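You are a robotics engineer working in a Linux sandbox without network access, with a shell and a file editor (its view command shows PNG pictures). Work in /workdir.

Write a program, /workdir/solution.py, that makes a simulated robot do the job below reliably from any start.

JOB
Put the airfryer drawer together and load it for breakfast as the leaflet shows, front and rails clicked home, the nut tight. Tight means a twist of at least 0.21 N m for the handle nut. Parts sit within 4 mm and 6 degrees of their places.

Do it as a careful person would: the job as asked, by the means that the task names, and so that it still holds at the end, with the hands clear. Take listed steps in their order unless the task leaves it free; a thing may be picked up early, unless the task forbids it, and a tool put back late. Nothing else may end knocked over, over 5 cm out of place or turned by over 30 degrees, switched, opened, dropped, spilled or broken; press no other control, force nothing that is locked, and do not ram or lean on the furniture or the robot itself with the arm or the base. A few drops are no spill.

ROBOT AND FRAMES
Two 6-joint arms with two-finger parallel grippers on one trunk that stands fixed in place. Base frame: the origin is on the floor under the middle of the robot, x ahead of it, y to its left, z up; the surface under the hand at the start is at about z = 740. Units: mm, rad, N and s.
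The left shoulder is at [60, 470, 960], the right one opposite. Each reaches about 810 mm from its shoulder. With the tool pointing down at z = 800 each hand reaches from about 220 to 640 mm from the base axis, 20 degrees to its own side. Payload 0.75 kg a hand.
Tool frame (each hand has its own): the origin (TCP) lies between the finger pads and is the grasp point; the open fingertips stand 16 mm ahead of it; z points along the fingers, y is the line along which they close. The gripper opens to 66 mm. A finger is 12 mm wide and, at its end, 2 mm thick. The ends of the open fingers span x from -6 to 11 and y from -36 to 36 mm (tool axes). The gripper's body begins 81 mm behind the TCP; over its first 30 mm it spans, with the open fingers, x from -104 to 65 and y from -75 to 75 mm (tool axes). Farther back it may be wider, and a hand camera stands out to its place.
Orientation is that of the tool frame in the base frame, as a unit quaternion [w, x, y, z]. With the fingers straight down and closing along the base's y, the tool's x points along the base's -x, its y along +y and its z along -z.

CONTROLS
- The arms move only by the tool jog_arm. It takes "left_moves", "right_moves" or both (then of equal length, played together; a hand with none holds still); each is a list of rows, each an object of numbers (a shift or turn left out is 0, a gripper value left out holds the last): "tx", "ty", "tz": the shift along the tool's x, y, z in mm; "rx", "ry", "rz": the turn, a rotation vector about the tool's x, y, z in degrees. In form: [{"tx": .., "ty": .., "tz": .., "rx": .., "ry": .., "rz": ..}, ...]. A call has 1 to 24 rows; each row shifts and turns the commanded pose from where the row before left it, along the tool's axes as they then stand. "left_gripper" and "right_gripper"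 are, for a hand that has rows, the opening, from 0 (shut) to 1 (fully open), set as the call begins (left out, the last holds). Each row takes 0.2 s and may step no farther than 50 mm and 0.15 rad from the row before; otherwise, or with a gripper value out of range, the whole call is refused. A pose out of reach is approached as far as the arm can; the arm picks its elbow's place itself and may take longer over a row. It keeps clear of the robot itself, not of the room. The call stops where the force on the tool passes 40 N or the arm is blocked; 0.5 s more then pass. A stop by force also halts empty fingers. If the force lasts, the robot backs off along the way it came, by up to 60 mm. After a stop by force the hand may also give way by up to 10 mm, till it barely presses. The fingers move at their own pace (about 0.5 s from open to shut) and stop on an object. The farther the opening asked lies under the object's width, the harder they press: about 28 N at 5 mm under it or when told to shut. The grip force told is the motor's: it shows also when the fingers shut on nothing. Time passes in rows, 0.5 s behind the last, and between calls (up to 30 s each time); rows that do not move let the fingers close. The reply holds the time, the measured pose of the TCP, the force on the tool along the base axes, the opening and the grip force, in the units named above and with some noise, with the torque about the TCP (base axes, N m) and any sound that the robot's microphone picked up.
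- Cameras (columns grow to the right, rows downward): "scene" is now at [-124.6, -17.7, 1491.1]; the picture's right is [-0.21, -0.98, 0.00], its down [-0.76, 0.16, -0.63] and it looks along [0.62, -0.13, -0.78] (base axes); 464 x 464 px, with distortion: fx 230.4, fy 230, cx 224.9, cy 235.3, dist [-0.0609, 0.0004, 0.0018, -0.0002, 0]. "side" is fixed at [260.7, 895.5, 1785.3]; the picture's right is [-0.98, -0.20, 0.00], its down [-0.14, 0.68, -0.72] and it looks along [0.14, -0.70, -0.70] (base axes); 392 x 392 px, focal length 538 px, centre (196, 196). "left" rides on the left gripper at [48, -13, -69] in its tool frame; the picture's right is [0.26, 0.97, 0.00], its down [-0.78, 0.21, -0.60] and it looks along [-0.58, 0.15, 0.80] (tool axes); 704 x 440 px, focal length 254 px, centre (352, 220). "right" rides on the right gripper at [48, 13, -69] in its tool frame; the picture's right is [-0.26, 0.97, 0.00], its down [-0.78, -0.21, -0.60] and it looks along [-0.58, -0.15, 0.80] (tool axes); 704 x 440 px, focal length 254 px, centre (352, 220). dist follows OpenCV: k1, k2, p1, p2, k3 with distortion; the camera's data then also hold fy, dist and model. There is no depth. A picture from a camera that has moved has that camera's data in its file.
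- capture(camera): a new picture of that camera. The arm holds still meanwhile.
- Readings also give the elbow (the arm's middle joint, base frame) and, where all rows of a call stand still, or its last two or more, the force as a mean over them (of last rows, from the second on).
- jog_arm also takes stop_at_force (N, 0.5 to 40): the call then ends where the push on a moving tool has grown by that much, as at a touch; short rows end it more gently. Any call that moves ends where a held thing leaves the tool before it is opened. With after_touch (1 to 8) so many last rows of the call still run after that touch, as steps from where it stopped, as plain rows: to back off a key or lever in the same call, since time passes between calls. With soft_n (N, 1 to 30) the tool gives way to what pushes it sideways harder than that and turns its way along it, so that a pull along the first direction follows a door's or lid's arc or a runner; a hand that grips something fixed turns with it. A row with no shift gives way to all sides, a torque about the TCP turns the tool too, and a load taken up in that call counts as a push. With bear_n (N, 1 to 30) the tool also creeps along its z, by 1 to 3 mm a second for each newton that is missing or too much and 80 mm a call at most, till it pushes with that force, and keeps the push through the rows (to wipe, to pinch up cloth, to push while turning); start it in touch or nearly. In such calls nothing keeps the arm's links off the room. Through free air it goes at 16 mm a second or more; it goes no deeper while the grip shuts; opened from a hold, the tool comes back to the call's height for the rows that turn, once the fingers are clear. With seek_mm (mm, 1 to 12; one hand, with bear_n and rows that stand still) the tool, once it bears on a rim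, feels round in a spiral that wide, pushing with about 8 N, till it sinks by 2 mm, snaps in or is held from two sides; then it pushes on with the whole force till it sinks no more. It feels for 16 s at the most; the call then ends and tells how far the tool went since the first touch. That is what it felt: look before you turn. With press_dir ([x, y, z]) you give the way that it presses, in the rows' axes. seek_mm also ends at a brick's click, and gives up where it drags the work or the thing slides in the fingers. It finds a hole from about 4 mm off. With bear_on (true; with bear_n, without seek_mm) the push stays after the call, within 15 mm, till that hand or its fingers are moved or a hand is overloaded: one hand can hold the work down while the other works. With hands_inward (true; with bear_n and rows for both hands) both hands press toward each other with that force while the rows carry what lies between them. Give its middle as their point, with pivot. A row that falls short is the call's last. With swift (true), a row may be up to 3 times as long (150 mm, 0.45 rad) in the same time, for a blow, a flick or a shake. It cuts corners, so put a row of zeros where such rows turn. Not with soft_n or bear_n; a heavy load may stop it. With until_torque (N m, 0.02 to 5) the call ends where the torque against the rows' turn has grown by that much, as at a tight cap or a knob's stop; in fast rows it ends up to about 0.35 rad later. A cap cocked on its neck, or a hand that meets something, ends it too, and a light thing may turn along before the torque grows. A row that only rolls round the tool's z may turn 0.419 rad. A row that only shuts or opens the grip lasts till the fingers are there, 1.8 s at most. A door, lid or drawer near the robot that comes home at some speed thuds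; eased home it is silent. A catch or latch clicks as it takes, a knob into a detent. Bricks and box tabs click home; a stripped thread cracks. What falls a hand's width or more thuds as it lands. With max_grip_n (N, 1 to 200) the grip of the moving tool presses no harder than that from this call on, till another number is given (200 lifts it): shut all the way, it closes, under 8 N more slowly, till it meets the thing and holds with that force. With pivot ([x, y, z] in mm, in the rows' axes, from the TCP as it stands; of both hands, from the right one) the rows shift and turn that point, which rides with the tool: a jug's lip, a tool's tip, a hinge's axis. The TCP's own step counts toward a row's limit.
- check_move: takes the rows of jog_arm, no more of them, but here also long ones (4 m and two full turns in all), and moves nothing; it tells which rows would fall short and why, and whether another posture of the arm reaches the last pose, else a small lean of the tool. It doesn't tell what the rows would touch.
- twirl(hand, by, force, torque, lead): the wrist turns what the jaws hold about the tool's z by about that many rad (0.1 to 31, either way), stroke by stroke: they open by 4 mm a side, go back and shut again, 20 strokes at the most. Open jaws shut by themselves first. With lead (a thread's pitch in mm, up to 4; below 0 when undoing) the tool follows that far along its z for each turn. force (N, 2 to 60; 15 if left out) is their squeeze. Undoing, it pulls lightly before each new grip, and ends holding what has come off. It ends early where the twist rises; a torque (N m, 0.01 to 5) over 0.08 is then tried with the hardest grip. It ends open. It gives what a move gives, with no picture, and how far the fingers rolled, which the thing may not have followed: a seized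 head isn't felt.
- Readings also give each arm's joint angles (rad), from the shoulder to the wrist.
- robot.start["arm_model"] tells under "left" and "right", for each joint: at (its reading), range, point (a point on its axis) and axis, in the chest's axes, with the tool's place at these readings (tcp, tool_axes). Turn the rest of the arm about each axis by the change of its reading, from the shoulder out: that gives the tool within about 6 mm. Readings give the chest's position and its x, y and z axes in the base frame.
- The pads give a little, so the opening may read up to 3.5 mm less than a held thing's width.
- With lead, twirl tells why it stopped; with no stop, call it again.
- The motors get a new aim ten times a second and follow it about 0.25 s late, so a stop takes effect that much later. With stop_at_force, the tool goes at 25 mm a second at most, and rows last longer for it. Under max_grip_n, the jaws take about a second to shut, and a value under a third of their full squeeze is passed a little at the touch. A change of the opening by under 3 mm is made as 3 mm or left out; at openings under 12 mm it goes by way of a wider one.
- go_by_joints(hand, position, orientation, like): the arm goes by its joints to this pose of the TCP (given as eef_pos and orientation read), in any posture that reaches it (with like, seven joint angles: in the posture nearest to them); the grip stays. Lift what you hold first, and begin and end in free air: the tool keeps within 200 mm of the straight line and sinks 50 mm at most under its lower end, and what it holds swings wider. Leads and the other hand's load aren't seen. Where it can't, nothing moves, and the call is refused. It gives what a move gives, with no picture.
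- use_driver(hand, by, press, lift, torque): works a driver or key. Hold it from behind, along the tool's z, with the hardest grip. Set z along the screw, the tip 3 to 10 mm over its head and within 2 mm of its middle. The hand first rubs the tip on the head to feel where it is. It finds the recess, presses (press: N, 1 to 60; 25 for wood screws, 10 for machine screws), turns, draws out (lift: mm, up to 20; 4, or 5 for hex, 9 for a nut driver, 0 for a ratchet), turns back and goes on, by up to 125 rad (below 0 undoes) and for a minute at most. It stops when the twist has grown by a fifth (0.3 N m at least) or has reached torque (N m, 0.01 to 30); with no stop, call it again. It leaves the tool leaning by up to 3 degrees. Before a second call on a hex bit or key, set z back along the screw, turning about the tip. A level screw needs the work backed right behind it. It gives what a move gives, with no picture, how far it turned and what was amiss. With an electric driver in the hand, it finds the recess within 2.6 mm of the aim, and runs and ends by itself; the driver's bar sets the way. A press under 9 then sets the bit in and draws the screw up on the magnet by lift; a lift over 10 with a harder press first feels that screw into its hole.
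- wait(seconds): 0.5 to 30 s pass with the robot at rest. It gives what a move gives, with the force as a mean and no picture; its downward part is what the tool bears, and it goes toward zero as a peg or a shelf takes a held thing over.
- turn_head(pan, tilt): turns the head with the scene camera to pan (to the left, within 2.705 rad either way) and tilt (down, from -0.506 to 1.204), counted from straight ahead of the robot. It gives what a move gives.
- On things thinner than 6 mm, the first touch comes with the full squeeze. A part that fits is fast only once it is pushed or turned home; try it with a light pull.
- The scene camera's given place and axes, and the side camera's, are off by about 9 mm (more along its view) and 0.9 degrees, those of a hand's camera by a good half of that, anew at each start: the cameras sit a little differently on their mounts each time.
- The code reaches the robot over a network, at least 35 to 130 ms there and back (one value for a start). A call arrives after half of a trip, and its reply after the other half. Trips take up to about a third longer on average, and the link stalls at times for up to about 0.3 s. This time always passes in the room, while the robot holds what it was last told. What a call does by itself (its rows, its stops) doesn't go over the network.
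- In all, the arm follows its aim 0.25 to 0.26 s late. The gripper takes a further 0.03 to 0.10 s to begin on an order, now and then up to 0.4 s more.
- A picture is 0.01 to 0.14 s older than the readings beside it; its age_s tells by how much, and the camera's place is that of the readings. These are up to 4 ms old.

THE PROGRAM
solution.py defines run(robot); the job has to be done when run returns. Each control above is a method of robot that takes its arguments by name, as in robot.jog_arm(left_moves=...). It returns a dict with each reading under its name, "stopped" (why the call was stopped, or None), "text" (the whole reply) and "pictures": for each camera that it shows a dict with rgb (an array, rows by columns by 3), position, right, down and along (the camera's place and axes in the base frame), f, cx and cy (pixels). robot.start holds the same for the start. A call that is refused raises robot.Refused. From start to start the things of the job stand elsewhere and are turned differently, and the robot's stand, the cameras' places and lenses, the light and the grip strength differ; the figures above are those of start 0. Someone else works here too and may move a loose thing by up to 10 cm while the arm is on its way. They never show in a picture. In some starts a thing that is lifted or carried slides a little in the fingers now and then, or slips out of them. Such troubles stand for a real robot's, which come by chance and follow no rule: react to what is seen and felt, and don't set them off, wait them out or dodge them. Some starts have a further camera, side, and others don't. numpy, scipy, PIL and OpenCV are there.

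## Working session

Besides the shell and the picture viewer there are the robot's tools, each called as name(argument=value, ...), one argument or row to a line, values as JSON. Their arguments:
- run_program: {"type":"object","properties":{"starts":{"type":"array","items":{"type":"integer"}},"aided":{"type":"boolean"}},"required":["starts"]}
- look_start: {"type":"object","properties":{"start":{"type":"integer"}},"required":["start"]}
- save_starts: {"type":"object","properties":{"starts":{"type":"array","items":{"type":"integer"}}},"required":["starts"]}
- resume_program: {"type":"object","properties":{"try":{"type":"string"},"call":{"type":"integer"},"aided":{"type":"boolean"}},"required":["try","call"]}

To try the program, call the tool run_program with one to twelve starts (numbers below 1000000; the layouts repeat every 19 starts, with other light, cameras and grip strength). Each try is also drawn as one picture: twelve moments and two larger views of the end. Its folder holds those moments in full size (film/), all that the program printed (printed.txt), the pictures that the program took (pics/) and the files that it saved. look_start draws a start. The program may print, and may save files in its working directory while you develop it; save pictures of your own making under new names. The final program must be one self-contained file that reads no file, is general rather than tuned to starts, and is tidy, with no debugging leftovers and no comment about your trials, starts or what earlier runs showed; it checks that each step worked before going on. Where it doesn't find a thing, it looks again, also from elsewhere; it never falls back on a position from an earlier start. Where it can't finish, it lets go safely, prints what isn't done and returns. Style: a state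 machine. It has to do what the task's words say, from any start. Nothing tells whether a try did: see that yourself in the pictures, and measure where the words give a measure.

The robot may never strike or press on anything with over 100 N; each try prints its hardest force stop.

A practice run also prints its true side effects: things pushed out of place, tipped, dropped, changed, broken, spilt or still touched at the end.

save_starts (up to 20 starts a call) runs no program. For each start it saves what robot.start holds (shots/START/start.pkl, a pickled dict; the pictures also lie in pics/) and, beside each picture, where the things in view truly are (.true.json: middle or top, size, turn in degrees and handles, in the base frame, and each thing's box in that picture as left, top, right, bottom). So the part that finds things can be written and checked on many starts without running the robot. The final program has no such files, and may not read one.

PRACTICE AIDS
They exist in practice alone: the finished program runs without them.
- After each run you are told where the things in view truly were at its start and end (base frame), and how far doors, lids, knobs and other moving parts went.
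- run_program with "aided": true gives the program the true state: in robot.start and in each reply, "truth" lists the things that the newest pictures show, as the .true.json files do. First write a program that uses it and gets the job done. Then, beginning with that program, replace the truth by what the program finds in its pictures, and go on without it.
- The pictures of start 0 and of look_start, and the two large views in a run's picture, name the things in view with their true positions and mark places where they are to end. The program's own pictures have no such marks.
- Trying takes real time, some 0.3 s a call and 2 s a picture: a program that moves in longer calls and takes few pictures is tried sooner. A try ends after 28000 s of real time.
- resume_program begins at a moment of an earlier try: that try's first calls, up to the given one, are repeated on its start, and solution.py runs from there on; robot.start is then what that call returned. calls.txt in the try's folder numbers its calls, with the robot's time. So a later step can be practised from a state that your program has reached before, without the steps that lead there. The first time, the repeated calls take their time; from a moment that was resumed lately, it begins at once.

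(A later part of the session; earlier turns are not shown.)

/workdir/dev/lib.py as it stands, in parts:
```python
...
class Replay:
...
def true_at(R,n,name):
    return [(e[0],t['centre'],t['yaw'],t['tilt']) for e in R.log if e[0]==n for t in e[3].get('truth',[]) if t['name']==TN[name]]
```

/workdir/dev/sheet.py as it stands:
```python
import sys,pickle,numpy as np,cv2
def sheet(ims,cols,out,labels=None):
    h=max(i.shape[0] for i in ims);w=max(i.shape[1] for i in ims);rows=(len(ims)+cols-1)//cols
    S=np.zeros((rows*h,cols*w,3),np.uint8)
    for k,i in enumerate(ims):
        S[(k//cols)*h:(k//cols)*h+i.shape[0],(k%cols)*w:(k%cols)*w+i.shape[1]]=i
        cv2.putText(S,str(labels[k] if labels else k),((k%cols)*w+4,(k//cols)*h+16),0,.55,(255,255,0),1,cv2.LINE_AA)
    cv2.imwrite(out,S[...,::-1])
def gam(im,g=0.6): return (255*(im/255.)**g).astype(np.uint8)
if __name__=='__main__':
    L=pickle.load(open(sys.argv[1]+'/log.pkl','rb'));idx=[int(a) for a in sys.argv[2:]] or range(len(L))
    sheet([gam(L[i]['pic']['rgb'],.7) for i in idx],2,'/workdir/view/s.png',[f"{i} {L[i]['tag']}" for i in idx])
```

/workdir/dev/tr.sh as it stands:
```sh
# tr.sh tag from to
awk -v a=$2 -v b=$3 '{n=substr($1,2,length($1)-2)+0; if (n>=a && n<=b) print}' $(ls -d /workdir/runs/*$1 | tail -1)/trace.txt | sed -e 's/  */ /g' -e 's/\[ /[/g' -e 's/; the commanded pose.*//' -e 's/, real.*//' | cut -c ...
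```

```bash
cd /workdir; cat src/e_world.py; sed -n 1,400p src/h_find.py
```

```text
# ---------------------------------------------------------------- what is known: one Kalman filter over arms, cameras and parts

CENTRE = np.array([450., 0., 800.])


def spread(shift, turn):
    """Standard deviations of a nudge: mm and degrees, each as one number or three."""
    return np.r_[np.broadcast_to(shift, 3), np.broadcast_to(turn, 3) * DEG]


def hinged(sigma, lever):
    """The errors of a pose whose origin lies at lever from the point about which it may have turned."""
    return np.block([[np.eye(3), -skew(lever)], [np.zeros((3, 3)), np.eye(3)]]) * sigma


def twist(origin, R=np.eye(3)):
    """Turns a nudge about origin, along the axes R, into the same motion about CENTRE along the base's axes."""
    return np.block([[R, skew(origin - CENTRE) @ R], [np.zeros((3, 3)), R]])


class Filter:
    """The errors of all frames as one vector, and its covariance."""

    def __init__(self):
        self.x, self.P = np.zeros(0), np.zeros((0, 0))

    def claim(self, sigma):
        n = len(self.x)
        self.x, self.P = np.pad(self.x, (0, len(sigma))), np.pad(self.P, (0, len(sigma)))
        block = slice(n, len(self.x))
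        self.reset(block, sigma)
        return block

    def reset(self, block, sigma):
        self.x[block] = self.P[block] = self.P[:, block] = 0
        self.loosen(block, sigma)

    def loosen(self, block, sigma):
        """sigma holds standard deviations, or is a matrix with one independent error in each column."""
        self.P[block, block] += sigma @ sigma.T if np.ndim(sigma) == 2 else np.diag(np.square(sigma))

    def fade(self, block, keep, sigma):
        self.x[block] *= keep
        self.P[block] *= keep
        self.P[:, block] *= keep
        self.loosen(block, sigma * np.sqrt(1 - keep ** 2))


class Frame:
    """A pose that is fixed, within some error, in its parent's frame or else in the room."""

    def __init__(self, known, T, sigma, parent=None):
        self.known, self.block = known, known.claim(sigma)
        self.nominal, self.parent = T, parent

    def put(self, T, sigma, parent=None):
        self.nominal, self.parent = T, parent
        self.known.reset(self.block, sigma)

    def loosen(self, sigma):
        self.known.loosen(self.block, sigma)

    @property
    def local(self):
        return nudge(self.nominal, self.known.x[self.block])

    @property
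    def T(self):
        return self.parent.T @ self.local if self.parent else self.local

    def rides_on(self, other):
        return self.parent is other or (isinstance(self.parent, Frame) and self.parent.rides_on(other))

    @property
    def carried(self):
        return isinstance(self.parent, Hand) or (self.parent is not None and self.parent.carried)

    def motion(self):
        """How the frame moves about CENTRE with each entry of the filter's vector."""
        G = self.parent.motion() if self.parent else np.zeros((6, len(self.known.x)))
        G[:, self.block] += twist(self.T[:3, 3], self.parent.T[:3, :3] if self.parent else np.eye(3))
        return G


class Camera(Frame):
    white = np.full(3, 150.)


class Hand:
    """Where an arm's tool truly is: its joints have offsets and give under their load, and a rest changes as it moves."""

    DRIFT = spread(2.2, .45)

    def __init__(self, known, arm):
        self.known, self.arm, self.last, self.parent = known, arm, arm.q, None
        self.held, self.grasp, self.sightings, self.shunned = None, None, 0, []
        self.offset = known.claim(np.array([1.2, 1.5, 1.5, 2.2, 2.2, 2.8]) * DEG)
        self.give = known.claim(np.array([.02, .5, .4, .3, .4, .2]) * DEG)
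        self.drift = known.claim(self.DRIFT)
        right, down = [-.256 * arm.sign, .9667, 0], [-.7757, -.2054 * arm.sign, -.5967]
        self.mount = pose((47.8, 12.6 * arm.sign, -69.3), square_up(np.c_[right, down, np.cross(right, down)]))
        self.camera = Camera(known, self.mount, spread(5., .4), self)

    def see(self, C):
        """Takes the arm's present place from its camera's, whose offset from the tool's reading it learns meanwhile."""
        if self.arm.fresh:
            self.sightings += 1
            self.mount = blend(self.mount, inv(self.arm.forward(self.arm.q)) @ C, 1 / min(self.sightings, 30))
        self.arm.q, self.arm.fresh = self.arm.solve(C @ inv(self.mount)), False

    def load(self, q):
        """Each joint's load by the arm's weight, about 1 at the most."""
        T, axes, points = self.arm.chain(q)
        weight = apply(T, (-5, 0, -100))
        return np.sum(np.cross(weight - points, -UP) * axes, 1) / [500, 500, 400, 100, 100, 10]

    def error(self, q):
        return self.known.x[self.offset] + self.known.x[self.give] * self.load(q)

    def pose_at(self, q):
        return nudge(self.arm.forward(q + self.error(q)), self.known.x[self.drift])

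    def joints_for(self, T, near=None):
        """The readings at which the tool is truly at T."""
        q = self.arm.solve(nudge(T, -self.known.x[self.drift]), near)
        return q - self.error(q)

    @property
    def T(self):
        return self.pose_at(self.arm.q)

    def motion(self):
        T, axes, points = self.arm.chain(self.arm.q)
        G = np.zeros((6, len(self.known.x)))
        G[:, self.offset] = np.c_[np.cross(axes, CENTRE - points), axes].T
        G[:, self.give] = G[:, self.offset] * self.load(self.arm.q)
        G[:, self.drift] = twist(T[:3, 3])
        return G

    def catch_up(self, unsure=0.):
        """Forgets some of the changing error, by how far the joints have gone and by what else has happened."""
        gone = np.linalg.norm((self.arm.q - self.last) * [1, 1, 1, 1, 1, .5])
        self.known.fade(self.drift, np.exp(-gone ** 2 / 2 - gone / 12 - unsure - .003), self.DRIFT)
        self.last = self.arm.q

    def bodies(self, T=None, width=None):
        """The shapes of the hand and their poses."""
        T, width = self.T if T is None else T, self.arm.width if width is None else width
        return hand_bodies(T, width) + [(FOREARM_SHAPE, self.arm.forearm(T))]


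class Thing(Frame):
    """A part, or the board."""

    def __init__(self, known, kind, colour):
        super().__init__(known, np.eye(4), np.zeros(6))
        self.kind, self.colour, self.shape, self.found = KINDS[kind], colour, KINDS[kind].shape, False
        self.name, self.best, self.votes = f'{colour} {kind}' if kind == 'mould' else kind, None, 0.
        self.seat, self.seated, self.doubted, self.detours, self.misses, self.searches = None, False, False, 0, 0, 0

    @property
    def middle(self):
        return apply(self.T, self.kind.middle)

    def put(self, T, sigma, parent=None):
        super().put(T, sigma, parent)
        self.found = True

    def turn_like(self, T):
        """Of the poses in which it looks the same, takes the one nearest to T."""
        turn, period = yaw_of(inv(self.T) @ T), self.kind.period
        self.nominal = self.nominal @ pose(R=rz(period * round(turn / period) if period else turn))


class Seat:
    """Where a part belongs on its base, how far above that place it first meets the base, and under which height it
    has found its way in.

    Some parts are pushed home with a force, and for some the hand may feel about for the way in. Before it is
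    lined up, a part waits a little aside of its entry, and over it."""

    def __init__(self, base, place, entry, caught, push=0., feel=0., aside=0., over=22., play=1.2):
        self.base, self.local, self.entry, self.caught, self.push, self.feel = base, pose(place), entry, caught, push, feel
        self.waiting, self.play, self.costs = pose((aside, 0, entry + over)), play, None

    @property
    def T(self):
        return self.base.T @ self.local

    @property
    def goal(self):
        """The place once the base is exactly in its own."""
        return self.base.seat.goal @ self.local if self.base.seat else self.T

    def height(self, part):
        return (inv(self.T) @ part.T)[2, 3]

    def on(self, pan_pose):
        return (self.base.seat.on(pan_pose) if self.base.seat else pan_pose) @ self.local
# ---------------------------------------------------------------- following and finding things in pictures

FAIR, SURE = .58, .73
HALF_TURN = pose(R=rz(np.pi))


def nudged(poses, d):
    """Many poses, each with its own nudge."""
    out = np.array(np.broadcast_to(poses, (len(d), 4, 4)))
    out[:, :3, :3] = Rotation.from_rotvec(d[:, 3:]).as_matrix() @ out[:, :3, :3]
    out[:, :3, 3] += d[:, :3]
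    return out


def distinct(points, scores, apart, most):
    """The indices of the best few that lie apart from each other; points has a row of numbers for each."""
    order, chosen = np.argsort(-scores), []
    while len(order) and len(chosen) < most:
        chosen.append(order[0])
        order = order[np.linalg.norm(points[order] - points[order[0]], axis=1) > apart]
    return np.array(chosen, int)


def best_fit(known, picture, edges, starts, doubt):
    """Fits from each of several starts, and keeps the fit with the most support."""
    before, results = (known.x, known.P), []
    for start in starts:
        known.x, known.P = before[0].copy(), before[1].copy()
        support = fit(known, picture, edges, start, doubt)
        results.append((sum(support[f] * edges[f].weight.sum() for f in edges), known.x, known.P, support))
    _, known.x, known.P, support = max(results, key=lambda result: result[0])
    return support


def acquire(world, picture, edges):
    """Fits edges that may be far off, all by the same motion: many such motions are tried first."""
    known, C = world.known, picture.camera.T
    G = next(iter(edges)).motion() - picture.camera.motion()
    S = G @ known.P @ G.T + np.diag(spread(.01, .001) ** 2)
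    root = np.linalg.cholesky(S)
    room = Edges.joined([e.moved(pose(-CENTRE) @ frame.T) for frame, e in edges.items()]).thinned(90)
    draws = world.rng.normal(size=(4000, 6)) * 1.2
    for blur, step in ((9, .45), (6, .3), (4, .2), (3, .12), (2, 0)):
        scores = picture.match(room, inv(C) @ nudged(pose(CENTRE), draws @ root.T), blur) - .004 * np.sum(draws ** 2, 1)
        best = draws[distinct(draws, scores, .8, 25 if step else 3)]
        draws = np.vstack([best, np.repeat(best, 60, 0) + world.rng.normal(size=(60 * len(best), 6)) * step])
    return best_fit(known, picture, edges, [known.x + known.P @ G.T @ np.linalg.solve(S, root @ d) for d in best], 2.5)


def regain(world, picture, part, sigma):
    """Seeks a part that may have shifted by sigma, and keeps the new fit if it is the better one. Tells its support."""
    known, edges = world.known, world.in_view(picture, part)
    if edges.weight.sum() < 6:
        return 0.
    before, old = (known.x.copy(), known.P.copy()), support_of(picture, part, edges)
    part.loosen(sigma)
    acquire(world, picture, {part: edges})
    edges = world.in_view(picture, part)
    new = fit(known, picture, {part: edges}, doubt=1.5)[part] if edges.weight.sum() > 6 else 0.
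    if new < old + .07:
        known.x, known.P = before
    return max(old, new)


def support_of(picture, frame, edges):
    return float(np.average(Trace(picture, frame, edges, 3).pull(np.zeros(len(edges)), .8)[1], weights=edges.weight))


def track(world, picture):
    """Fits all that a picture should show, and tells the support for each such thing. If they don't fit well,
    it tries what comes of doubting the camera's place."""
    known, results = world.known, []
    before = known.x.copy(), known.P.copy()
    for doubted in (False, True):
        if doubted:
            known.x, known.P = before
            known.loosen(picture.camera.parent.drift, spread(7., 1.5))
        seen = register(world, picture)
        loose = [sighting for thing, sighting in seen.items() if not thing.carried]
        evidence, amount = sum(each.evidence for each in loose), sum(each.amount for each in loose)
        results.append((evidence - doubted * (4 + .03 * amount), known.x, known.P, seen))
        if evidence >= .27 * amount or picture.camera.parent is None:
            break
    _, known.x, known.P, seen = max(results, key=lambda result: result[0])
    return seen


def register(world, picture):
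    def in_view():
        edges = {thing: world.in_view(picture, thing) for thing in world.things}
        return {thing: e for thing, e in edges.items() if e.weight.sum() > 6}

    known, edges = world.known, in_view()
    loose = {thing: e for thing, e in edges.items() if not thing.carried}
    if not loose or min(Trace(picture, thing, e).doubt(known.P) for thing, e in loose.items()) < 3.5:
        return settle_on(known, picture, edges, None)
    before = known.x.copy(), known.P.copy()
    acquire(world, picture, loose)
    start, edges = known.x, in_view()
    known.x, known.P = before
    return settle_on(known, picture, edges, 2., start)


def settle_on(known, picture, edges, doubt, start=None):
    """Fits edges, leaving out the things that get no support."""
    before, seen = (known.x.copy(), known.P.copy()), {}
    while edges:
        support = fit(known, picture, edges, start, doubt)
        seen.update({thing: Sighting(share, edges[thing].weight.sum()) for thing, share in support.items()})
        if min(support.values()) > .4:
            break
        known.x, known.P = before[0].copy(), before[1].copy()
        edges = {thing: e for thing, e in edges.items() if support[thing] > .4}
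    return seen


class Sighting:
    """What share of a thing's edges a picture bore out, and how much edge there was to see."""

    def __init__(self, share, amount):
        self.share, self.amount, self.evidence = share, amount, (share - .45) * amount


def on_top(world, kind, rest, x, y, yaw):
    """The poses of a part that lies at these places: on the board, on the table, or across the board's edge."""
    n, B = len(x), world.board.T
    poses = nudged(rest, np.c_[np.zeros((n, 5)), yaw])
    poses[:, :3, 3] = Rotation.from_rotvec(np.outer(yaw, UP)).apply(rest[:3, 3]) + np.c_[x, y, np.full(n, BOARD_TOP)]
    local = apply(inv(B), np.c_[x, y, np.full(n, BOARD_TOP)])[:, :2]
    axis = np.argmax(np.abs(local) - BOARD_HALF, 1)
    beyond = np.max(np.abs(local) - BOARD_HALF, 1)
    out = B[:3, axis].T * np.sign(local[np.arange(n), axis])[:, None]
    corners = apply(rest, kind.shape.all)
    foot = Rotation.from_rotvec(np.outer(-yaw, UP)).apply(out) @ corners[corners[:, 2] < 3].T
    step = BOARD_TOP - TABLE_TOP
    across = (beyond > 0) & (beyond + foot.min(1) < 0)
    tilt = np.where(across, np.arcsin(step / np.maximum(beyond + foot.max(1), 2 * step)), 0)
    hinge = np.c_[x, y, np.full(n, BOARD_TOP)] - out * beyond[:, None]
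    turn = Rotation.from_rotvec(np.cross(UP, out) * tilt[:, None])
    poses[:, :3, :3], poses[:, :3, 3] = turn.as_matrix() @ poses[:, :3, :3], hinge + turn.apply(poses[:, :3, 3] - hinge)
    poses[:, 2, 3] -= step * ((beyond > 0) & ~across)
    if kind is KINDS['spit']:
        poses[:, 2, 3] += RACK_RISE * (np.abs(local - RACK_MIDDLE) < RACK_HALF).all(1)
    return poses


def at_rest(world, part):
    """The pose in which a part comes to stand that is let go upright."""
    x, y, _ = part.middle[:, None]
    return on_top(world, part.kind, part.kind.rests[0][0], x, y, np.array([yaw_of(part.T)]))[0]


def resting_doubt(world, thing, T):
    """How unsure a part's pose is that was just seen or put there; near the board's edge it may be tilted."""
    corners = apply(inv(world.board.T) @ T, thing.shape.all)
    beyond = np.max(np.abs(corners[:, :2]) - BOARD_HALF, 1)
    if beyond.min() < 8 and beyond.max() > -3:
        return spread((4, 4, 2), (*[min(8, 300 / thing.shape.radius)] * 2, 4))
    return spread((4, 4, .3), (.5, .5, 4))


def rate(picture, kind, poses, blur):
    """How well a part matches a picture in each of many poses."""
    seen_as = inv(picture.camera.T) @ poses
    eyes = -np.einsum('nji,nj->ni', seen_as[:, :3, :3], seen_as[:, :3, 3]) - kind.middle
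    keys = np.round(np.c_[unit(eyes) * 3.5, 2 * np.log(np.linalg.norm(eyes, axis=1))]).astype(int)
    keys, group = np.unique(keys, axis=0, return_inverse=True)
    scores = np.zeros(len(poses))
    for k, key in enumerate(map(tuple, keys)):
        if key not in kind.shape.views:
            eye = kind.middle + unit(np.add(key[:3], .01)) * np.exp(key[3] / 2)
            kind.shape.views[key] = edges_of(kind.shape, eye, 100.).thinned(56)
        members = np.flatnonzero(group.ravel() == k)
        scores[members] = picture.match(kind.shape.views[key], seen_as[members], blur)
    return scores


def coloured(picture, thing, poses):
    """Whether most spots of a part are in plain view, and have its colour, in each of many poses."""
    seen_as = inv(picture.camera.T) @ poses
    X = thing.kind.spots @ seen_as[:, :3, :3].transpose(0, 2, 1) + seen_as[:, None, :3, 3]
    uv = picture.project(X)
    free = picture.free(uv) & (X[..., 2] > 30)
    right = picture.shows(thing.colour, uv) & free
    return (free.mean(1) > .55) & (right.sum(1) >= .7 * free.sum(1))


def candidates(world, picture, thing, centre, radius):
    """The few poses within radius of centre in which a part matches a picture best."""
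    kind, found = thing.kind, []
    scale = np.linalg.norm(picture.camera.T[:3, 3] - centre) / picture.focal[0]
    step = np.clip(kind.shape.radius / 8, 5, 12) * np.clip(scale, .7, 1.3)
    grid = np.mgrid[-radius:radius + 1:step, -radius:radius + 1:step].reshape(2, -1).T
    grid = grid[np.linalg.norm(grid, axis=1) <= radius] + centre[:2]
    for rest, period in kind.rests:
        turn = 1.2 * step / kind.shape.radius
        inside = np.c_[grid, np.full(len(grid), BOARD_TOP + apply(rest, kind.spots.mean(0))[2])]
        X = apply(inv(picture.camera.T), inside)
        near = grid[picture.free(picture.project(X)) & (X[:, 2] > 30) & picture.shows(thing.colour, picture.project(X), 3)]
        yaws = np.arange(0, max(period, 1e-3), turn)
        draws = np.c_[np.repeat(near, len(yaws), 0), np.tile(yaws, len(near))]
        for shrink, most in ((.5, 30), (.3, 12), (.15, 6), (0, 3)):
            if not len(draws):
                break
            poses = on_top(world, kind, rest, *draws.T)
            right = coloured(picture, thing, poses)
            draws, poses = draws[right], poses[right]
            if not len(draws):
                break
            scores = rate(picture, kind, poses, max(1.3, 1.3 * shrink * step / scale))
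            cycle = draws[:, 2] * 2 * np.pi / max(period, 1e-3) * (period > 0)
            best = distinct(np.c_[draws[:, :2], 30 * np.cos(cycle), 30 * np.sin(cycle)], scores, 1.5 * step, most)
            if not shrink:
                found += [(scores[k], poses[k]) for k in best]
            noise = world.rng.normal(size=(40 * len(best), 3)) * shrink * [step, step, turn * (period > 0)]
            draws = np.vstack([draws[best], np.repeat(draws[best], 40, 0) + noise])
    found.sort(key=lambda each: -each[0])
    return [T for score, T in found[:4] if score > max(.36, found[0][0] - .2)]


def try_poses(world, picture, thing, poses, least=FAIR, doubt=resting_doubt, parent=None, plain=.55):
    """Fits a part from each of some poses, and keeps the best fit, if that is a good one."""
    known, others = world.known, [other for other in world.things if other not in (thing, world.board) and not other.rides_on(thing)]
    before, results = (known.x.copy(), known.P.copy(), thing.nominal, thing.parent, thing.found), []
    for T in poses:
        thing.put(T if parent is None else inv(parent.T) @ T, doubt(world, thing, T), parent)
        edges = world.in_view(picture, thing)
        whole = edges_of(thing.shape, apply(inv(T), picture.camera.T[:3, 3]), picture.focal[0]).weight.sum()
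        if edges.weight.sum() > max(5, plain * whole):
            sighting = Sighting(fit(known, picture, {thing: edges}, doubt=2.5)[thing], edges.weight.sum())
            rivals = [other for other in others if parent is None and gap(thing.shape, thing.T, other.shape, other.T, 0) < -3]
            if sighting.share > least and all(other.best.share < min(SURE, sighting.share) for other in rivals):
                results.append((sighting, rivals, (known.x.copy(), known.P.copy(), thing.nominal, parent, True)))
        known.x, known.P = before[0].copy(), before[1].copy()
    sighting, rivals, state = max(results, key=lambda result: result[0].evidence, default=(None, [], before))
    known.x, known.P, thing.nominal, thing.parent, thing.found = state
    thing.best = sighting or thing.best
    for other in rivals:
        other.found = False
    return sighting


def find(world, picture, thing, centre, radius, least=FAIR):
    """Searches a picture for a part that lies within radius of centre, and has at least so much support."""
    picture.blind = blind_spots(world, picture, thing)
    poses = candidates(world, picture, thing, centre, radius)
    picture.blind = None
    if thing.votes:
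        poses = [T if abs(wrap(yaw_of(T) - yaw_of(thing.T))) < np.pi / 2 else T @ HALF_TURN for T in poses]
    if thing.found and np.linalg.norm(thing.middle[:2] - centre[:2]) < radius:
        poses = [thing.T] + [T for T in poses if not thing.kind.alike(T, thing.T)]
    return try_poses(world, picture, thing, poses, least)


def blind_spots(world, picture, but):
    """The pixels that are taken by the hands and by known parts."""
    C, mask = picture.camera.T, np.zeros(picture.size[::-1], np.uint8)
    bodies = [(thing.shape, thing.T) for thing in world.parts
              if thing.found and thing is not but and (thing.parent or thing.best.share >= SURE or thing.kind is getattr(but, 'kind', None))]
    for hand in world.hands.values():
        bodies += hand.bodies()[:2 if picture.camera is hand.camera else 4]
    for shape, T in bodies:
        for corners in shape.corners:
            X = apply(inv(C) @ T, corners)
            if X[:, 2].max() > 20:
                X[:, 2] = np.maximum(X[:, 2], 3)
                cv2.fillConvexPoly(mask, cv2.convexHull(np.clip(picture.project(X), -9e3, 9e3).astype(np.int32)), 1)
    return mask > 0


def take_white(world, picture):
    """Tells a picture the colour of the board in it."""
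    grid = np.mgrid[-440:441:20, -155:156:20, 0:1].reshape(3, -1).T
    X = apply(inv(picture.camera.T) @ world.board.T, grid)
    picture.blind = blind_spots(world, picture, None)
    uv = picture.project(X)
    colours = picture.colour_at(uv[picture.free(uv) & (X[:, 2] > 30)])
    picture.blind = None
    if len(colours) > 15:
        picture.camera.white = np.median(colours[colours.min(1) >= np.median(colours.min(1))], 0)


def weigh_ends(world, picture, part):
    """Lets a picture vote on which end of a part has the badge, and turns the part round if the votes are for that."""
    badge, C = part.kind.badge, picture.camera.T
    if badge is None or not part.found or (part is world.pan and world.front.parent is part):
        return
    picture.blind = blind_spots(world, picture, part)
    for vote, T in ((1, part.T), (-1, part.T @ HALF_TURN)):
        X = apply(inv(C) @ T, badge)
        uv = picture.project(X)
        plain = picture.free(uv) & (X[:, 2] > 30)
        if part is world.pan:
            plain &= ~part.shape.hides(apply(HALF_TURN @ inv(T), C[:3, 3]), apply(HALF_TURN, badge), 4.)
        dark = picture.shows('charcoal' if part is world.pan else 'black', uv[plain], int(part is not world.pan))
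        part.votes = min(4., part.votes + vote * (2 * dark.sum() - len(dark)) / len(badge))
    picture.blind = None
    if part.votes < 0:
        part.nominal, part.votes = part.nominal @ HALF_TURN, -part.votes


def find_board(world, picture):
    """The board lies across the robot's view, with its rack on the right."""
    known, board = world.known, world.board
    x, y, yaw = (a.ravel() for a in np.mgrid[340:640:10, -340:300:14, -112:-67:2.5])
    poses = nudged(pose((0, 0, BOARD_TOP)), np.c_[x, y, np.zeros((len(x), 3)), yaw * DEG])
    edges = edges_of(board.shape, np.array([0, -600., 700.]), 100.).thinned(80)
    scores = picture.match(edges, inv(picture.camera.T) @ poses, 3.)
    before, results = (known.x.copy(), known.P.copy()), []
    for k in distinct(np.c_[x, y, 7 * yaw], scores, 30, 6):
        board.put(poses[k], spread((30, 30, .1), (.03, .03, 3)))
        share = fit(known, picture, {board: world.in_view(picture, board)}, doubt=4.)[board]
        results.append((share, known.x, known.P, poses[k]))
        known.x, known.P = before[0].copy(), before[1].copy()
    share, known.x, known.P, board.nominal = max(results, key=lambda result: result[0])
    return share


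def take_stock(world, picture, parts):
    """Checks loose parts against a picture, and searches it for those that are missing or in doubt."""
    seen = track(world, picture)
    take_white(world, picture)
    middle = world.board.T[:3, 3] if picture.camera.parent is None else np.r_[picture.camera.T[:2, 3], BOARD_TOP]
    for part in parts:
        if part in seen and seen[part].amount > .8 * part.best.amount:
            if not find(world, picture, part, part.middle, 25) and seen[part].share < .5:
                part.found = False
        if not part.found or part.best.share < SURE:
            find(world, picture, part, middle, 560, part.best.share + .06 if part.found else FAIR)
    for part in world.parts if picture.camera.parent else [world.pan]:
        weigh_ends(world, picture, part)
```

```bash
cd /workdir/dev; sh tr.sh 040_start204 150 290 190 | head -90
```

```text
[150] look l board:0.85/56 pan:0.70/74 front:0.81/46 spit:0.83/25 seat [2. -2. 26.6] rot[-0.1 -0.1 -0. ]
[151] look r front:0.77/94 seat [2. -1.6 26.7] rot[-0.1 -0.1 -0.1] grip [1.4 0.3 0.1] rot[-2.3 0.7 0.3] w19.2
[154] sink 24:1.7,0.7,3.0 21:1.9,1.5,3.4 18:2.3,1.9,5.5
[155] look r front:0.77/93 seat [2.7 2.2 22.5] rot[0.2 -0.3 -0.3] grip [1.5 0.3 0.1] rot[-2.4 0.6 0.3] w19.2
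[156] == insert (313 s
[160] look l board:0.85/55 pan:0.72/74 front:0.80/44 spit:0.84/25 seat [1. -1.9 32. ] rot[-0.1 -0.1 0.3]
[161] look r front:0.76/97 seat [1.2 -2. 32. ] rot[-0.3 -0.1 0.4] grip [1.3 0.2 0.2] rot[-2.4 0.3 0.5] w19.2
[165] look l board:0.85/56 pan:0.72/74 front:0.81/46 spit:0.83/25 seat [1.5 -1.2 28. ] rot[-0.2 0.1 -0.1]
[166] look r front:0.77/94 seat [1.8 -0.7 28.1] rot[-0.1 -0. -0. ] grip [1.4 0.2 0.1] rot[-2.4 0.3 0.5] w19.2
[170] look l board:0.84/56 pan:0.72/74 front:0.81/45 spit:0.84/25 seat [1.5 -1. 31.2] rot[-0. -0. 0.1]
[171] look r front:0.77/95 seat [1.6 -0.9 31.2] rot[-0.1 -0. 0. ] grip [1.3 0.2 0.1] rot[-2.4 0.3 0.5] w19.2
[183] sink 28:1.6,0.5,2.8 25:1.8,1.2,2.0 22:1.9,0.7,3.0 19:2.9,2.2,1.7 16:3.0,2.5,1.5 13:2.8,2.1,-1.1 10:2.5,2.2,1.3 7:2.0,0.7,-1.2 4:2.0,0.7,1.7 1:2.1,0.4,0.5 -2:1.8,0.3,2.8 -5:1.6,0.5,5.5
[184] look r front:0.80/95 seat [-1. 1.2 -0. ] rot[0.2 0.1 0.2] grip [1. 0.2 -0.2] rot[-2.2 0.5 0.7] w19.2
[184] == push_home (341 s
[187] look r front:0.81/80 seat [-2.3 -1.9 0.1] rot[0.5 0.2 -1.5] grip [0.2 -0.1 0.8] rot[-2.1 1. 0.5] w19.6
[190] look r front:0.83/87 seat [-2. -3.6 0.9] rot[-0.2 0.1 -2.6] grip [0.8 -0.4 1.7] rot[-2.3 -0.3 0.4] w19.6
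[193] look r front:0.83/86 seat [-3.2 -3.9 0.8] rot[-0.4 0.2 -2.8] grip [0.9 -0.4 2. ] rot[-2.4 -0.8 0.3] w19.6
[193] !! push_home: the front did not click home
[193] == recover (349 s
[194] look r front:0.82/86 seat [-3.3 -3.5 0.7] rot[-0.5 0.3 -2.8] grip [0.9 -0.4 2. ] rot[-2.3 -0.8 0.3] w19.6
[196] look r front:0.81/97 seat [-10. -18.1 16.6] rot[-2.8 -0.8 -2.9] grip [0.5 -0.6 2.2] rot[-2.7 0.1 -0.3] w19.6
[196] == think_again (353 s
[196] == fit_in front (353 s
[198] look r front:0.81/77 seat [5.3 -2.1 32.2] rot[-1.8 -0.8 -0.2] grip [0.9 -0.7 2.2] rot[-3.2 -0.2 -0.4] w19.6
[200] look l board:0.83/62 pan:0.48/68 front:0.80/31 plate:0.80/38 seat [4.2 -4.3 31.2] rot[-1.1 -0.9 -0.2]
[201] look r front:0.82/77 seat [4.2 -4.6 31.2] rot[-1.3 -1. -0.3] grip [0.8 -0.7 2.2] rot[-3.2 -0.1 -0.4] w19.6
[201] == insert (359 s
[205] look l board:0.83/61 pan:0.42/67 front:0.81/28 plate:0.80/35 seat [-1. -0.8 27.7] rot[-0.3 -0. 0.2]
[206] look r front:0.81/77 seat [-1.3 -0.6 28.3] rot[-0.6 -0.3 0.1] grip [0.9 -0.7 2.2] rot[-3.5 -0.2 -0.3] w19.6
[207] jog_arm: stopped in row 4 (right hand): the force on the tool passed its limit at 40 N (the readings are from after the 
[208] look l board:0.84/61 pan:0.26/67 front:0.81/32 plate:0.82/34 seat [0.8 -6.8 17.1] rot[-1.4 -0.7 0.2]
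[209] look r front:0.82/77 seat [2.1 -6.6 16.1] rot[-1.8 -0.9 0.1] grip [1. -0.7 2.1] rot[-3.7 -0.2 -0.3] w19.6
[210] jog_arm: stopped in row 5 (right hand): the force on the tool passed its limit at 40 N (the readings are from after the 
[211] look l board:0.84/61 pan:0.40/67 front:0.80/32 plate:0.82/34 seat [-0.5 -6.8 12.5] rot[-1.4 -0.5 0.1]
[212] look r front:0.81/78 seat [-0.8 -7. 11.4] rot[-1.8 -0.9 -0. ] grip [1. -0.8 2.1] rot[-4. -0.3 -0.3] w20.0
[212] !! insert: the front does not come into line with its seat
[212] == recover (371 s
[213] look r front:0.82/78 seat [-0.9 -6.8 11.3] rot[-1.9 -0.9 0. ] grip [1.1 -0.8 2.1] rot[-4. -0.3 -0.3] w20.0
[214] jog_arm: stopped in row 7 (right hand): the force on the tool passed its limit at 40 N (the readings are from after the 
[214] !! recover: the right hand was stopped: stopped in row 7 (right hand): the force on the tool passed its limit at 40 N (the readings are from after the stop)
[214] == recover (375 s
[215] look r front:0.82/77 seat [-0.4 -10.4 17.7] rot[-3.3 -1.1 -0.1] grip [1.1 -0.8 2. ] rot[-4. -0.3 -0.3] w20.0
[216] jog_arm: stopped in row 5 (right hand): the force on the tool passed its limit at 40 N (the readings are from after the 
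[216] !! recover: the right hand was stopped: stopped in row 5 (right hand): the force on the tool passed its limit at 40 N (the readings are from after the stop)
[216] == recover (377 s
[217] look r front:0.82/77 seat [0. -13.6 17.9] rot[-4.2 -1.6 0. ] grip [1. -0.8 2. ] rot[-4.1 -0.2 -0.3] w20.0
[218] jog_arm: stopped in row 4 (right hand): the force on the tool passed its limit at 40 N (the readings are from after the 
[218] !! recover: the right hand was stopped: stopped in row 4 (right hand): the force on the tool passed its limit at 40 N (the readings are from after the stop)
[218] == recover (378 s
[219] look r front:0.82/78 seat [-0.3 -18. 11.5] rot[-4.8 -1.5 0. ] grip [0.8 -0.7 2. ] rot[-3.8 0.2 -0.3] w20.0
[220] jog_arm: stopped in row 7 (right hand): the force on the tool passed its limit at 40 N (the readings are from after the 
[220] !! recover: the right hand was stopped: stopped in row 7 (right hand): the force on the tool passed its limit at 40 N (the readings are from after the stop)
[220] == recover (381 s
[221] JUDGE 14/14 seen, worst 439.8 handle[102 -279 -68]y8t0 plate[-145 222 -16]y-59t0 mould[-119 -49 -16]y0t0 mould[-206 70 -16]y0t0 mould[-279 339 -24]y0t0
```

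```bash
cd /workdir/dev; sh tr.sh 040_start206 925 1010 200 | head -70
```

```text
[927] look l board:0.85/31 pan:0.78/68 front:0.81/41 plate:0.82/60 mould:0.81/31 mould:0.76/32 handle:0.82/29 rail:0.80/84 seat [3.5 -4.3 40.2] rot[-3.9 -8.8 -2.9]
[928] look r plate:0.83/82 mould:0.74/29 mould:0.68/37 mould:0.69/38 spit:0.82/27 spit:0.83/29 rail:0.80/101 seat [3.5 -3.9 39.8] rot[-3.9 -8.7 -2.9] grip [-0.1 0. -1.1] rot[0.3 0.1 -0.1] w9.8
[928] == insert (1684 s
[932] look l board:0.85/28 pan:0.80/67 front:0.81/41 plate:0.81/60 mould:0.77/31 mould:0.75/31 handle:0.82/29 rail:0.79/82 seat [-1.6 0.4 22.5] rot[-0. 0.1 -0.2]
[933] look r plate:0.82/79 mould:0.71/37 mould:0.61/30 mould:0.71/40 spit:0.84/34 spit:0.82/29 spit:0.83/35 rail:0.81/99 seat [-1.3 0.8 21.8] rot[-0.1 -0.1 -0.2] grip [-0. 0. -1.2] rot[0.3 -0.2 -0.1] 
[937] look l board:0.85/27 pan:0.80/66 front:0.80/40 plate:0.82/60 mould:0.78/31 mould:0.76/31 handle:0.82/29 rail:0.80/81 seat [-0.5 0.8 21.7] rot[0.1 0.4 0. ]
[938] look r plate:0.82/79 mould:0.70/36 mould:0.64/32 mould:0.68/40 spit:0.83/33 spit:0.83/28 spit:0.83/35 rail:0.80/98 seat [-0.2 1.1 21.3] rot[-0.2 0.4 -0. ] grip [-0. 0. -1.2] rot[0.4 0.1 -0.1] w9
[945] sink 18:0.1,0.6,0.7 15:1.4,0.3,-2.1 12:-0.0,-0.7,0.0 9:-0.9,-0.6,2.4 6:0.2,0.2,0.4 3:-0.3,-0.8,2.8 0:-0.7,-0.7,3.7
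[946] look r plate:0.80/79 mould:0.73/26 mould:0.62/39 mould:0.71/42 spit:0.83/31 spit:0.83/34 rail:0.81/99 seat [-1.1 -0.2 3.5] rot[-0.5 1.6 -0.2] grip [-0.4 0.1 -1.2] rot[0.5 1.6 -0.3] w9.8
[946] == push_home (1703 s
[949] look r plate:0.80/80 mould:0.73/27 mould:0.63/38 mould:0.69/42 spit:0.82/30 spit:0.82/34 rail:0.80/101 seat [-1.8 -0.2 3.2] rot[-0.9 2.4 -0. ] grip [-0.4 0.1 -1.3] rot[0.6 1.9 -0.1] w9.8
[952] look r plate:0.79/81 mould:0.72/29 mould:0.63/35 mould:0.74/42 spit:0.81/29 spit:0.83/35 rail:0.79/101 seat [-3.6 -0.1 2.2] rot[-1.5 2.1 -0. ] grip [-0.8 0.3 0.8] rot[0.6 0.8 -0.1] w9.8
[955] look r plate:0.79/82 mould:0.70/30 mould:0.60/33 mould:0.69/44 spit:0.82/33 rail:0.61/98 seat [-8.9 -1.4 -6.9] rot[-3.1 -1.3 -1.1] grip [0.1 -0.4 1.1] rot[1.3 -3.7 -1.2] w9.8
[955] !! push_home: the rail did not click home
[955] == recover (1713 s
[956] look r plate:0.78/82 mould:0.70/29 mould:0.62/33 mould:0.70/44 spit:0.82/33 rail:0.68/81 seat [-11.6 -3.2 -6.1] rot[-6.7 -0.6 -0.4] grip [2.6 -1.1 1.2] rot[5. -3. -1.1] w9.8
[958] look r plate:0.82/79 mould:0.71/47 mould:0.72/40 spit:0.83/36 spit:0.78/27 spit:0.83/39 rail:0.64/83 seat [-12.2 -5.3 30.7] rot[-10.4 1.3 -0.1] grip [2.7 -0.9 0.1] rot[8.6 -0.9 -1.5] w9.8
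[958] == think_again (1717 s
[958] == fit_in rail (1717 s
[960] look r plate:0.82/81 mould:0.73/44 mould:0.65/29 mould:0.70/39 spit:0.83/35 spit:0.81/35 spit:0.83/35 rail:0.66/82 seat [1.3 -0.3 39. ] rot[2.2 -0.1 0. ] grip [2.9 -0.6 -0.1] rot[6.4 -1. -1. ] w
[960] vagueness 3.30
[962] look l board:0.82/27 pan:0.79/68 front:0.80/41 plate:0.82/59 mould:0.78/31 mould:0.75/32 handle:0.82/29 rail:0.38/83 seat [1.2 -0.6 39.3] rot[2.2 -0.2 0.1]
[963] look r plate:0.82/81 mould:0.72/44 mould:0.66/29 mould:0.71/39 spit:0.84/35 spit:0.81/35 spit:0.83/35 rail:0.67/84 seat [1.2 -0.4 38.9] rot[2.1 0. 0. ] grip [2.9 -0.5 -0.2] rot[6.6 -1. -1.1] w9.
[963] == insert (1722 s
[966] look l board:0.82/26 pan:0.80/68 front:0.80/41 plate:0.81/60 mould:0.76/31 mould:0.75/32 handle:0.82/29 rail:0.37/79 seat [0.7 0.2 21.7] rot[0.2 -0. 0.3]
[967] look r plate:0.81/81 mould:0.72/33 mould:0.65/34 mould:0.71/40 spit:0.83/35 spit:0.84/25 spit:0.83/35 rail:0.59/84 seat [1.1 1.6 22.9] rot[3.8 0.2 0.6] grip [2.6 -1. 1.1] rot[3.1 -0.6 -0. ] w9.8
[969] look l board:0.83/27 pan:0.80/68 front:0.80/41 plate:0.82/59 mould:0.77/31 mould:0.75/32 handle:0.82/29 rail:0.36/81 seat [0.3 0.5 22.7] rot[0.1 -0.1 -0.1]
[970] look r plate:0.82/79 mould:0.70/35 mould:0.64/33 mould:0.70/40 spit:0.83/33 spit:0.85/32 spit:0.83/35 rail:0.56/83 seat [0.6 0.5 22.6] rot[-0.4 -1.7 -1. ] grip [3.1 -0.9 1.2] rot[3.4 -2.4 -0.9] 
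[972] look l board:0.85/28 pan:0.80/66 front:0.80/41 plate:0.82/59 mould:0.78/31 mould:0.75/32 handle:0.82/29 rail:0.79/74 seat [0.7 1.1 22.7] rot[0.4 -1.1 -0.1]
[973] look r plate:0.81/81 mould:0.71/32 mould:0.65/32 mould:0.69/42 spit:0.84/33 spit:0.84/35 rail:0.75/84 seat [1.1 0.8 22.7] rot[0.7 -1.3 -0.5] grip [-3.3 -0.1 12.5] rot[-0.1 -0. 0.1] w9.8
[981] sink 20:-0.6,0.8,0.8 17:0.5,0.3,-0.1 14:0.3,-0.3,0.0 11:0.1,-0.3,0.5 8:-0.1,-0.1,-0.5 5:-0.3,-0.2,1.7 2:-0.6,-0.4,2.4 -1:-1.0,-0.5,5.2
[982] look r plate:0.78/78 mould:0.61/38 mould:0.68/44 spit:0.82/26 spit:0.82/35 rail:0.75/85 seat [-0.9 -0.2 3.4] rot[-0.7 1.7 -0.2] grip [-3.7 0. 12.4] rot[0.3 1.4 -0.4] w9.8
[982] == push_home (1742 s
[985] look r plate:0.78/79 mould:0.71/25 mould:0.62/36 mould:0.70/45 spit:0.81/34 rail:0.59/85 seat [-3.9 0.3 -0.1] rot[3.5 1.8 -0.2] grip [-2.7 -0.3 12.7] rot[-3.8 0.9 0.9] w9.2
[988] look r plate:0.77/79 mould:0.75/26 mould:0.57/34 mould:0.69/46 spit:0.79/30 rail:0.47/87 seat [-9.2 0. -11.5] rot[0.6 6.8 0.8] grip [-3.8 -0.1 10.8] rot[-1.7 4.9 1.5] w6.5
[991] look r plate:0.71/64 mould:0.74/25 mould:0.58/31 mould:0.69/42 rail:0.54/49 seat [-15.4 -0.9 -35.6] rot[-2.7 3.4 0.4] grip [-5.4 -0.1 -2.7] rot[0.6 0.2 0.5] w4.2
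[991] !! push_home: the rail has left the fingers
[991] == recover (1753 s
[992] == search rail (1757 s
[997] look r board:0.84/50 pan:0.69/53 front:0.68/35 plate:0.84/79 mould:0.71/29 mould:0.69/25 mould:0.70/29 handle:0.70/25 
[997] !! decide: there is no way to put the rail in
[997] == recover (1772 s
[997] == arrange (1772 s
[997] == arrange (1772 s
[997] == drag (1772 s
[1002] look l pan:0.85/42 plate:0.83/80 mould:0.79/35 mould:0.72/33 
[1004] look l pan:0.86/33 plate:0.83/85 mould:0.79/33 mould:0.73/40 
```

```bash
cd /workdir/dev; cat lib.py | head -80; cat show.py | head -50
```

```text
import glob,sys,pickle,time,json
sys.path.insert(0,'/workdir/dev')
for _f in sorted(glob.glob('/workdir/src/*.py')): exec(compile(open(_f).read(),_f,'exec'),globals())
from sheet import sheet,gam
np.set_printoptions(precision=2,suppress=True,linewidth=170)
def overlay(w,pic,z=1,ctr=None,size=None,g=.7,fingers=False,things=None):
    im=gam(pic.rgb,g);size=size or tuple(int(v*z) for v in pic.size);ctr=pic.size/2-.5 if ctr is None else ctr;o=np.array(size)/2-.5-z*np.array(ctr)
    im=cv2.warpAffine(im,np.array([[z,0,o[0]],[0,z,o[1]]],float),size,flags=cv2.INTER_CUBIC);C=inv(pic.camera.T)
    for t in (w.things if things is None else things):
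        e=w.in_view(pic,t)
        if not len(e): continue
        for p in pic.project(apply(C@t.T,e.point)): cv2.circle(im,tuple(((p*z+o)*16).astype(int)),12,(0,255,0),-1,cv2.LINE_AA,4)
    if fingers:
        for h in w.hands.values():
            if h.camera is pic.camera:
                for s,T in h.bodies()[:2]:
                    X=apply(C@T,s.skin)
                    for p in pic.project(X[X[:,2]>5]): cv2.circle(im,tuple((np.clip(p*z+o,-99,3000)*16).astype(int)),12,(255,0,255),-1,cv2.LINE_AA,4)
    return im
exec(open('/workdir/dev/t_log.py').read())
np.set_printoptions(precision=2,suppress=True,linewidth=170)
def folder(tag): return sorted(glob.glob(f'/workdir/runs/*{tag}'))[-1]
def load(tag):
    f=open(folder(tag)+'/log.pk','rb');L=[]
    while True:
        try: L.append(pickle.load(f))
        except Exception: return L
def truth_of(start):
    out={}
    for c in ('scene','side','left','right'):
        try: T=json.load(open(f'/workdir/shots/{start%19}/pics/000_{c}.true.json'))['things']
        except Exception: continue
        for t in T: out[t['name'],tuple(t['centre'])]=t
    return list(out.values())
class Replay:
    Refused=ValueError
    def __init__(s,tag): s.log=load(tag);s.start=s.log[0][3];s.k=0
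    def set(s,r): s.r=dict(r,pictures={k:dict(v,rgb=cv2.imdecode(v['rgb'],1)) for k,v in r['pictures'].items()});return list(r['pictures'])[0]
    def until_capture(s,w):
        while True:
            s.k+=1
            if s.k>=len(s.log): return None
            n,c,a,r,S=s.log[s.k]
            if c=='capture': return s.set(r)
            for a in w.rig.arms.values(): a.read(r)
    def capture(s,camera): return s.r
    def captures(s): return [e[0] for e in s.log if e[1]=='capture']
    def at(s,n):
        """World as it was before capture n, and that picture."""
        e=[e for e in s.log if e[0]==n and e[1]=='capture'][0];s.job=thaw(e[4],s);w=s.job.world;name=s.set(e[3])
        return w,w.take(w.hands.get(name))
def state(tag,n):
    R=Replay(tag);return thaw(open(folder(tag)+f'/state_{n}.pk','rb').read(),R),R
def pp(T): return f'({T[0,3]:.0f},{T[1,3]:.0f},{yaw_of(T)/DEG:.0f})'
def true_at(R,n,name):
    return [(e[0],t['centre'],t['yaw'],t['tilt']) for e in R.log if e[0]==n for t in e[3].get('truth',[]) if t['name']==TN[name]]
"""show.py tag n n ... : pictures with the state after tracking them (-b: before, -r raw, -z=part: zoom on the part)"""
from lib import *
a=[x for x in sys.argv[2:] if not x.startswith('-')];R=Replay(sys.argv[1]);C=R.captures();ims=[];lab=[]
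Z=[x[3:] for x in sys.argv if x.startswith('-z=')]
if not a: print(C);sys.exit()
for n in map(int,a):
    n=max(c for c in C if c<=n);w,p=R.at(n)
    if '-b' not in sys.argv: seen=track(w,p);print(n,' '.join(f'{t.name}:{v.share:.2f}/{v.amount:.0f}' for t,v in seen.items()))
    things=[] if '-r' in sys.argv else None
    if Z:
        t=R.job.plan.part if Z[0]=='plan' else getattr(w,Z[0]);X=apply(inv(p.camera.T),t.middle);z=np.clip(130/(t.shape.radius*254/X[2]),1,4)
        ims.append(overlay(w,p,z,p.project(X),(470,340),g=.6,things=things))
    else: ims.append(overlay(w,p,1.,g=.6,things=things))
    lab.append(n)
sheet(ims,3 if Z else 2,'/workdir/view/s.png',lab)
```

```bash
cd /workdir/dev; export OMP_NUM_THREADS=1 OPENBLAS_NUM_THREADS=1 PYTHONPATH=.:$PYTHONPATH; cat > tmp.py <<'E'
from lib import *
R=Replay('040_start204')
for e in R.log:
    if 170<=e[0]<=197 and e[1]!='capture':
        r=e[3];print(e[0],e[1],{k:v for k,v in e[2].items() if 'moves' not in k and k not in('like','orientation','position')},r.get('heard'),r['right_eef_pos'],r['right_wrist_force'])
    if e[0] in(171,184,187,193,196,198,221): print(e[0],true_at(R,e[0],'front'),true_at(R,e[0],'pan'))
for e in R.log:
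    if e[0] in (185,): print(e[3]['text'][:900])
E
python3 tmp.py; grep -n "heard\|snap" /workdir/runs/040_start204/trace.txt | head
```

```text
171 [(171, [499.0, -135.0, 831.0], -63.0, 2)] [(171, [451.0, -37.0, 789.0], -63.0, 0)]
172 jog_arm {} None [499.1, -122.8, 872.8] [-4.2, -6.1, 2.1]
173 jog_arm {} None [499.3, -122.7, 869.0] [3.8, -0.5, 2.6]
174 jog_arm {} None [499.2, -122.8, 867.0] [-3.7, -7.0, 1.0]
175 jog_arm {} None [500.5, -123.4, 862.6] [3.9, -1.2, 2.8]
176 jog_arm {} None [501.0, -123.1, 859.4] [-5.7, -9.5, 0.7]
177 jog_arm {} None [500.6, -123.1, 853.8] [-7.7, -11.1, 2.2]
178 jog_arm {} None [500.5, -122.8, 853.2] [4.7, -1.2, 2.7]
179 jog_arm {} None [499.6, -122.9, 847.6] [-11.1, -12.9, -0.4]
180 jog_arm {} None [499.6, -122.9, 847.5] [10.1, 2.4, 0.1]
181 jog_arm {} None [499.4, -122.9, 843.3] [-7.3, -10.1, 1.2]
182 jog_arm {} None [499.2, -122.8, 842.6] [9.0, 2.8, 7.6]
183 jog_arm {} None [499.1, -122.6, 842.3] [8.6, 2.4, 11.8]
184 [(184, [500.0, -134.0, 801.0], -63.0, 1)] [(184, [451.0, -37.0, 789.0], -63.0, 0)]
185 jog_arm {'bear_n': 15.0, 'press_dir': [-0.011146234918710134, -0.03517000472963476, 0.9993191843522541]} None [498.3, -122.4, 841.5] [3.6, -2.4, 16.7]
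186 go_by_joints {'hand': 'right'} None [498.0, -122.3, 841.6] [0.9, -2.9, -3.3]
187 [(187, [500.0, -134.0, 800.0], -63.0, 0)] [(187, [451.0, -37.0, 789.0], -63.0, 0)]
188 jog_arm {'bear_n': 21.0, 'press_dir': [-0.014746256666236069, -0.03410157398486476, 0.9993095769410442]} None [498.3, -122.3, 841.4] [0.5, -2.3, 21.3]
189 go_by_joints {'hand': 'right'} None [498.0, -122.3, 841.5] [2.0, -0.6, -2.8]
191 jog_arm {'bear_n': 25.0, 'press_dir': [-0.005440716853731328, -0.036280858778430465, 0.9993268223591404]} None [498.4, -122.2, 841.3] [-2.3, -5.1, 23.8]
192 go_by_joints {'hand': 'right'} None [497.0, -121.8, 841.4] [3.1, -1.1, -1.8]
193 [(193, [499.0, -134.0, 800.0], -63.0, 0)] [(193, [450.0, -36.0, 789.0], -63.0, 0)]
195 jog_arm {} None [484.1, -120.0, 856.5] [9.5, 7.4, -13.8]
196 [(196, [485.0, -133.0, 816.0], -63.0, 3)] [(196, [435.0, -36.0, 803.0], -63.0, 3)]
197 jog_arm {} None [503.7, -133.5, 871.9] [23.3, 17.9, -10.7]
198 [(198, [506.0, -146.0, 831.0], -60.0, 1)] [(198, [452.0, -51.0, 819.0], -60.0, 1)]
221 [(221, [492.0, -151.0, 816.0], -60.0, 6)] [(221, [437.0, -58.0, 802.0], -60.0, 6)]
clock: 342.7
left_eef_pos: [362.4, -32.5, 898.7]
left_orientation: [0.066, 0.763, -0.333, 0.55]
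left_wrist_force: [0.3, 0.3, -0.8]
left_mean force: [0.16, -0.07, -0.67]
left_wrist_torque: [-0.03, 0.05, -0.01]
left_grip_width: 34.8
left_grip_force: 0.1
left_joint angles: [1.234, 0.576, 0.0, 1.74, -1.883, 0.677, -1.154]
left_elbow: [130.0, 269.1, 1178.9]
right_eef_pos: [498.3, -122.4, 841.5]
right_orientation: [-0.01, -0.237, 0.971, -0.005]
right_wrist_force: [3.6, -2.4, 16.7]
right_mean force: [2.09, -3.19, 15.03]
right_wrist_torque: [-0.54, 0.41, 0.19]
right_grip_width: 19.6
right_grip_force: 33.8
right_joint angles: [0.672, 0.888, 0.0, 0.89, -0.002, 1.386, 0.192]
right_elbow: [271.9, -302.1, 1103.0]
right joints allow a turn about the tool's z of: [2.793, -3.142]
chest position: [-0.3, -0.2, 960.0]
chest axes: [[1.0, 0.0, 0.0004], [0.0, 1.0, 0.0001], [-0.0004, -0.0001, 1.0]]
head pan, t
```

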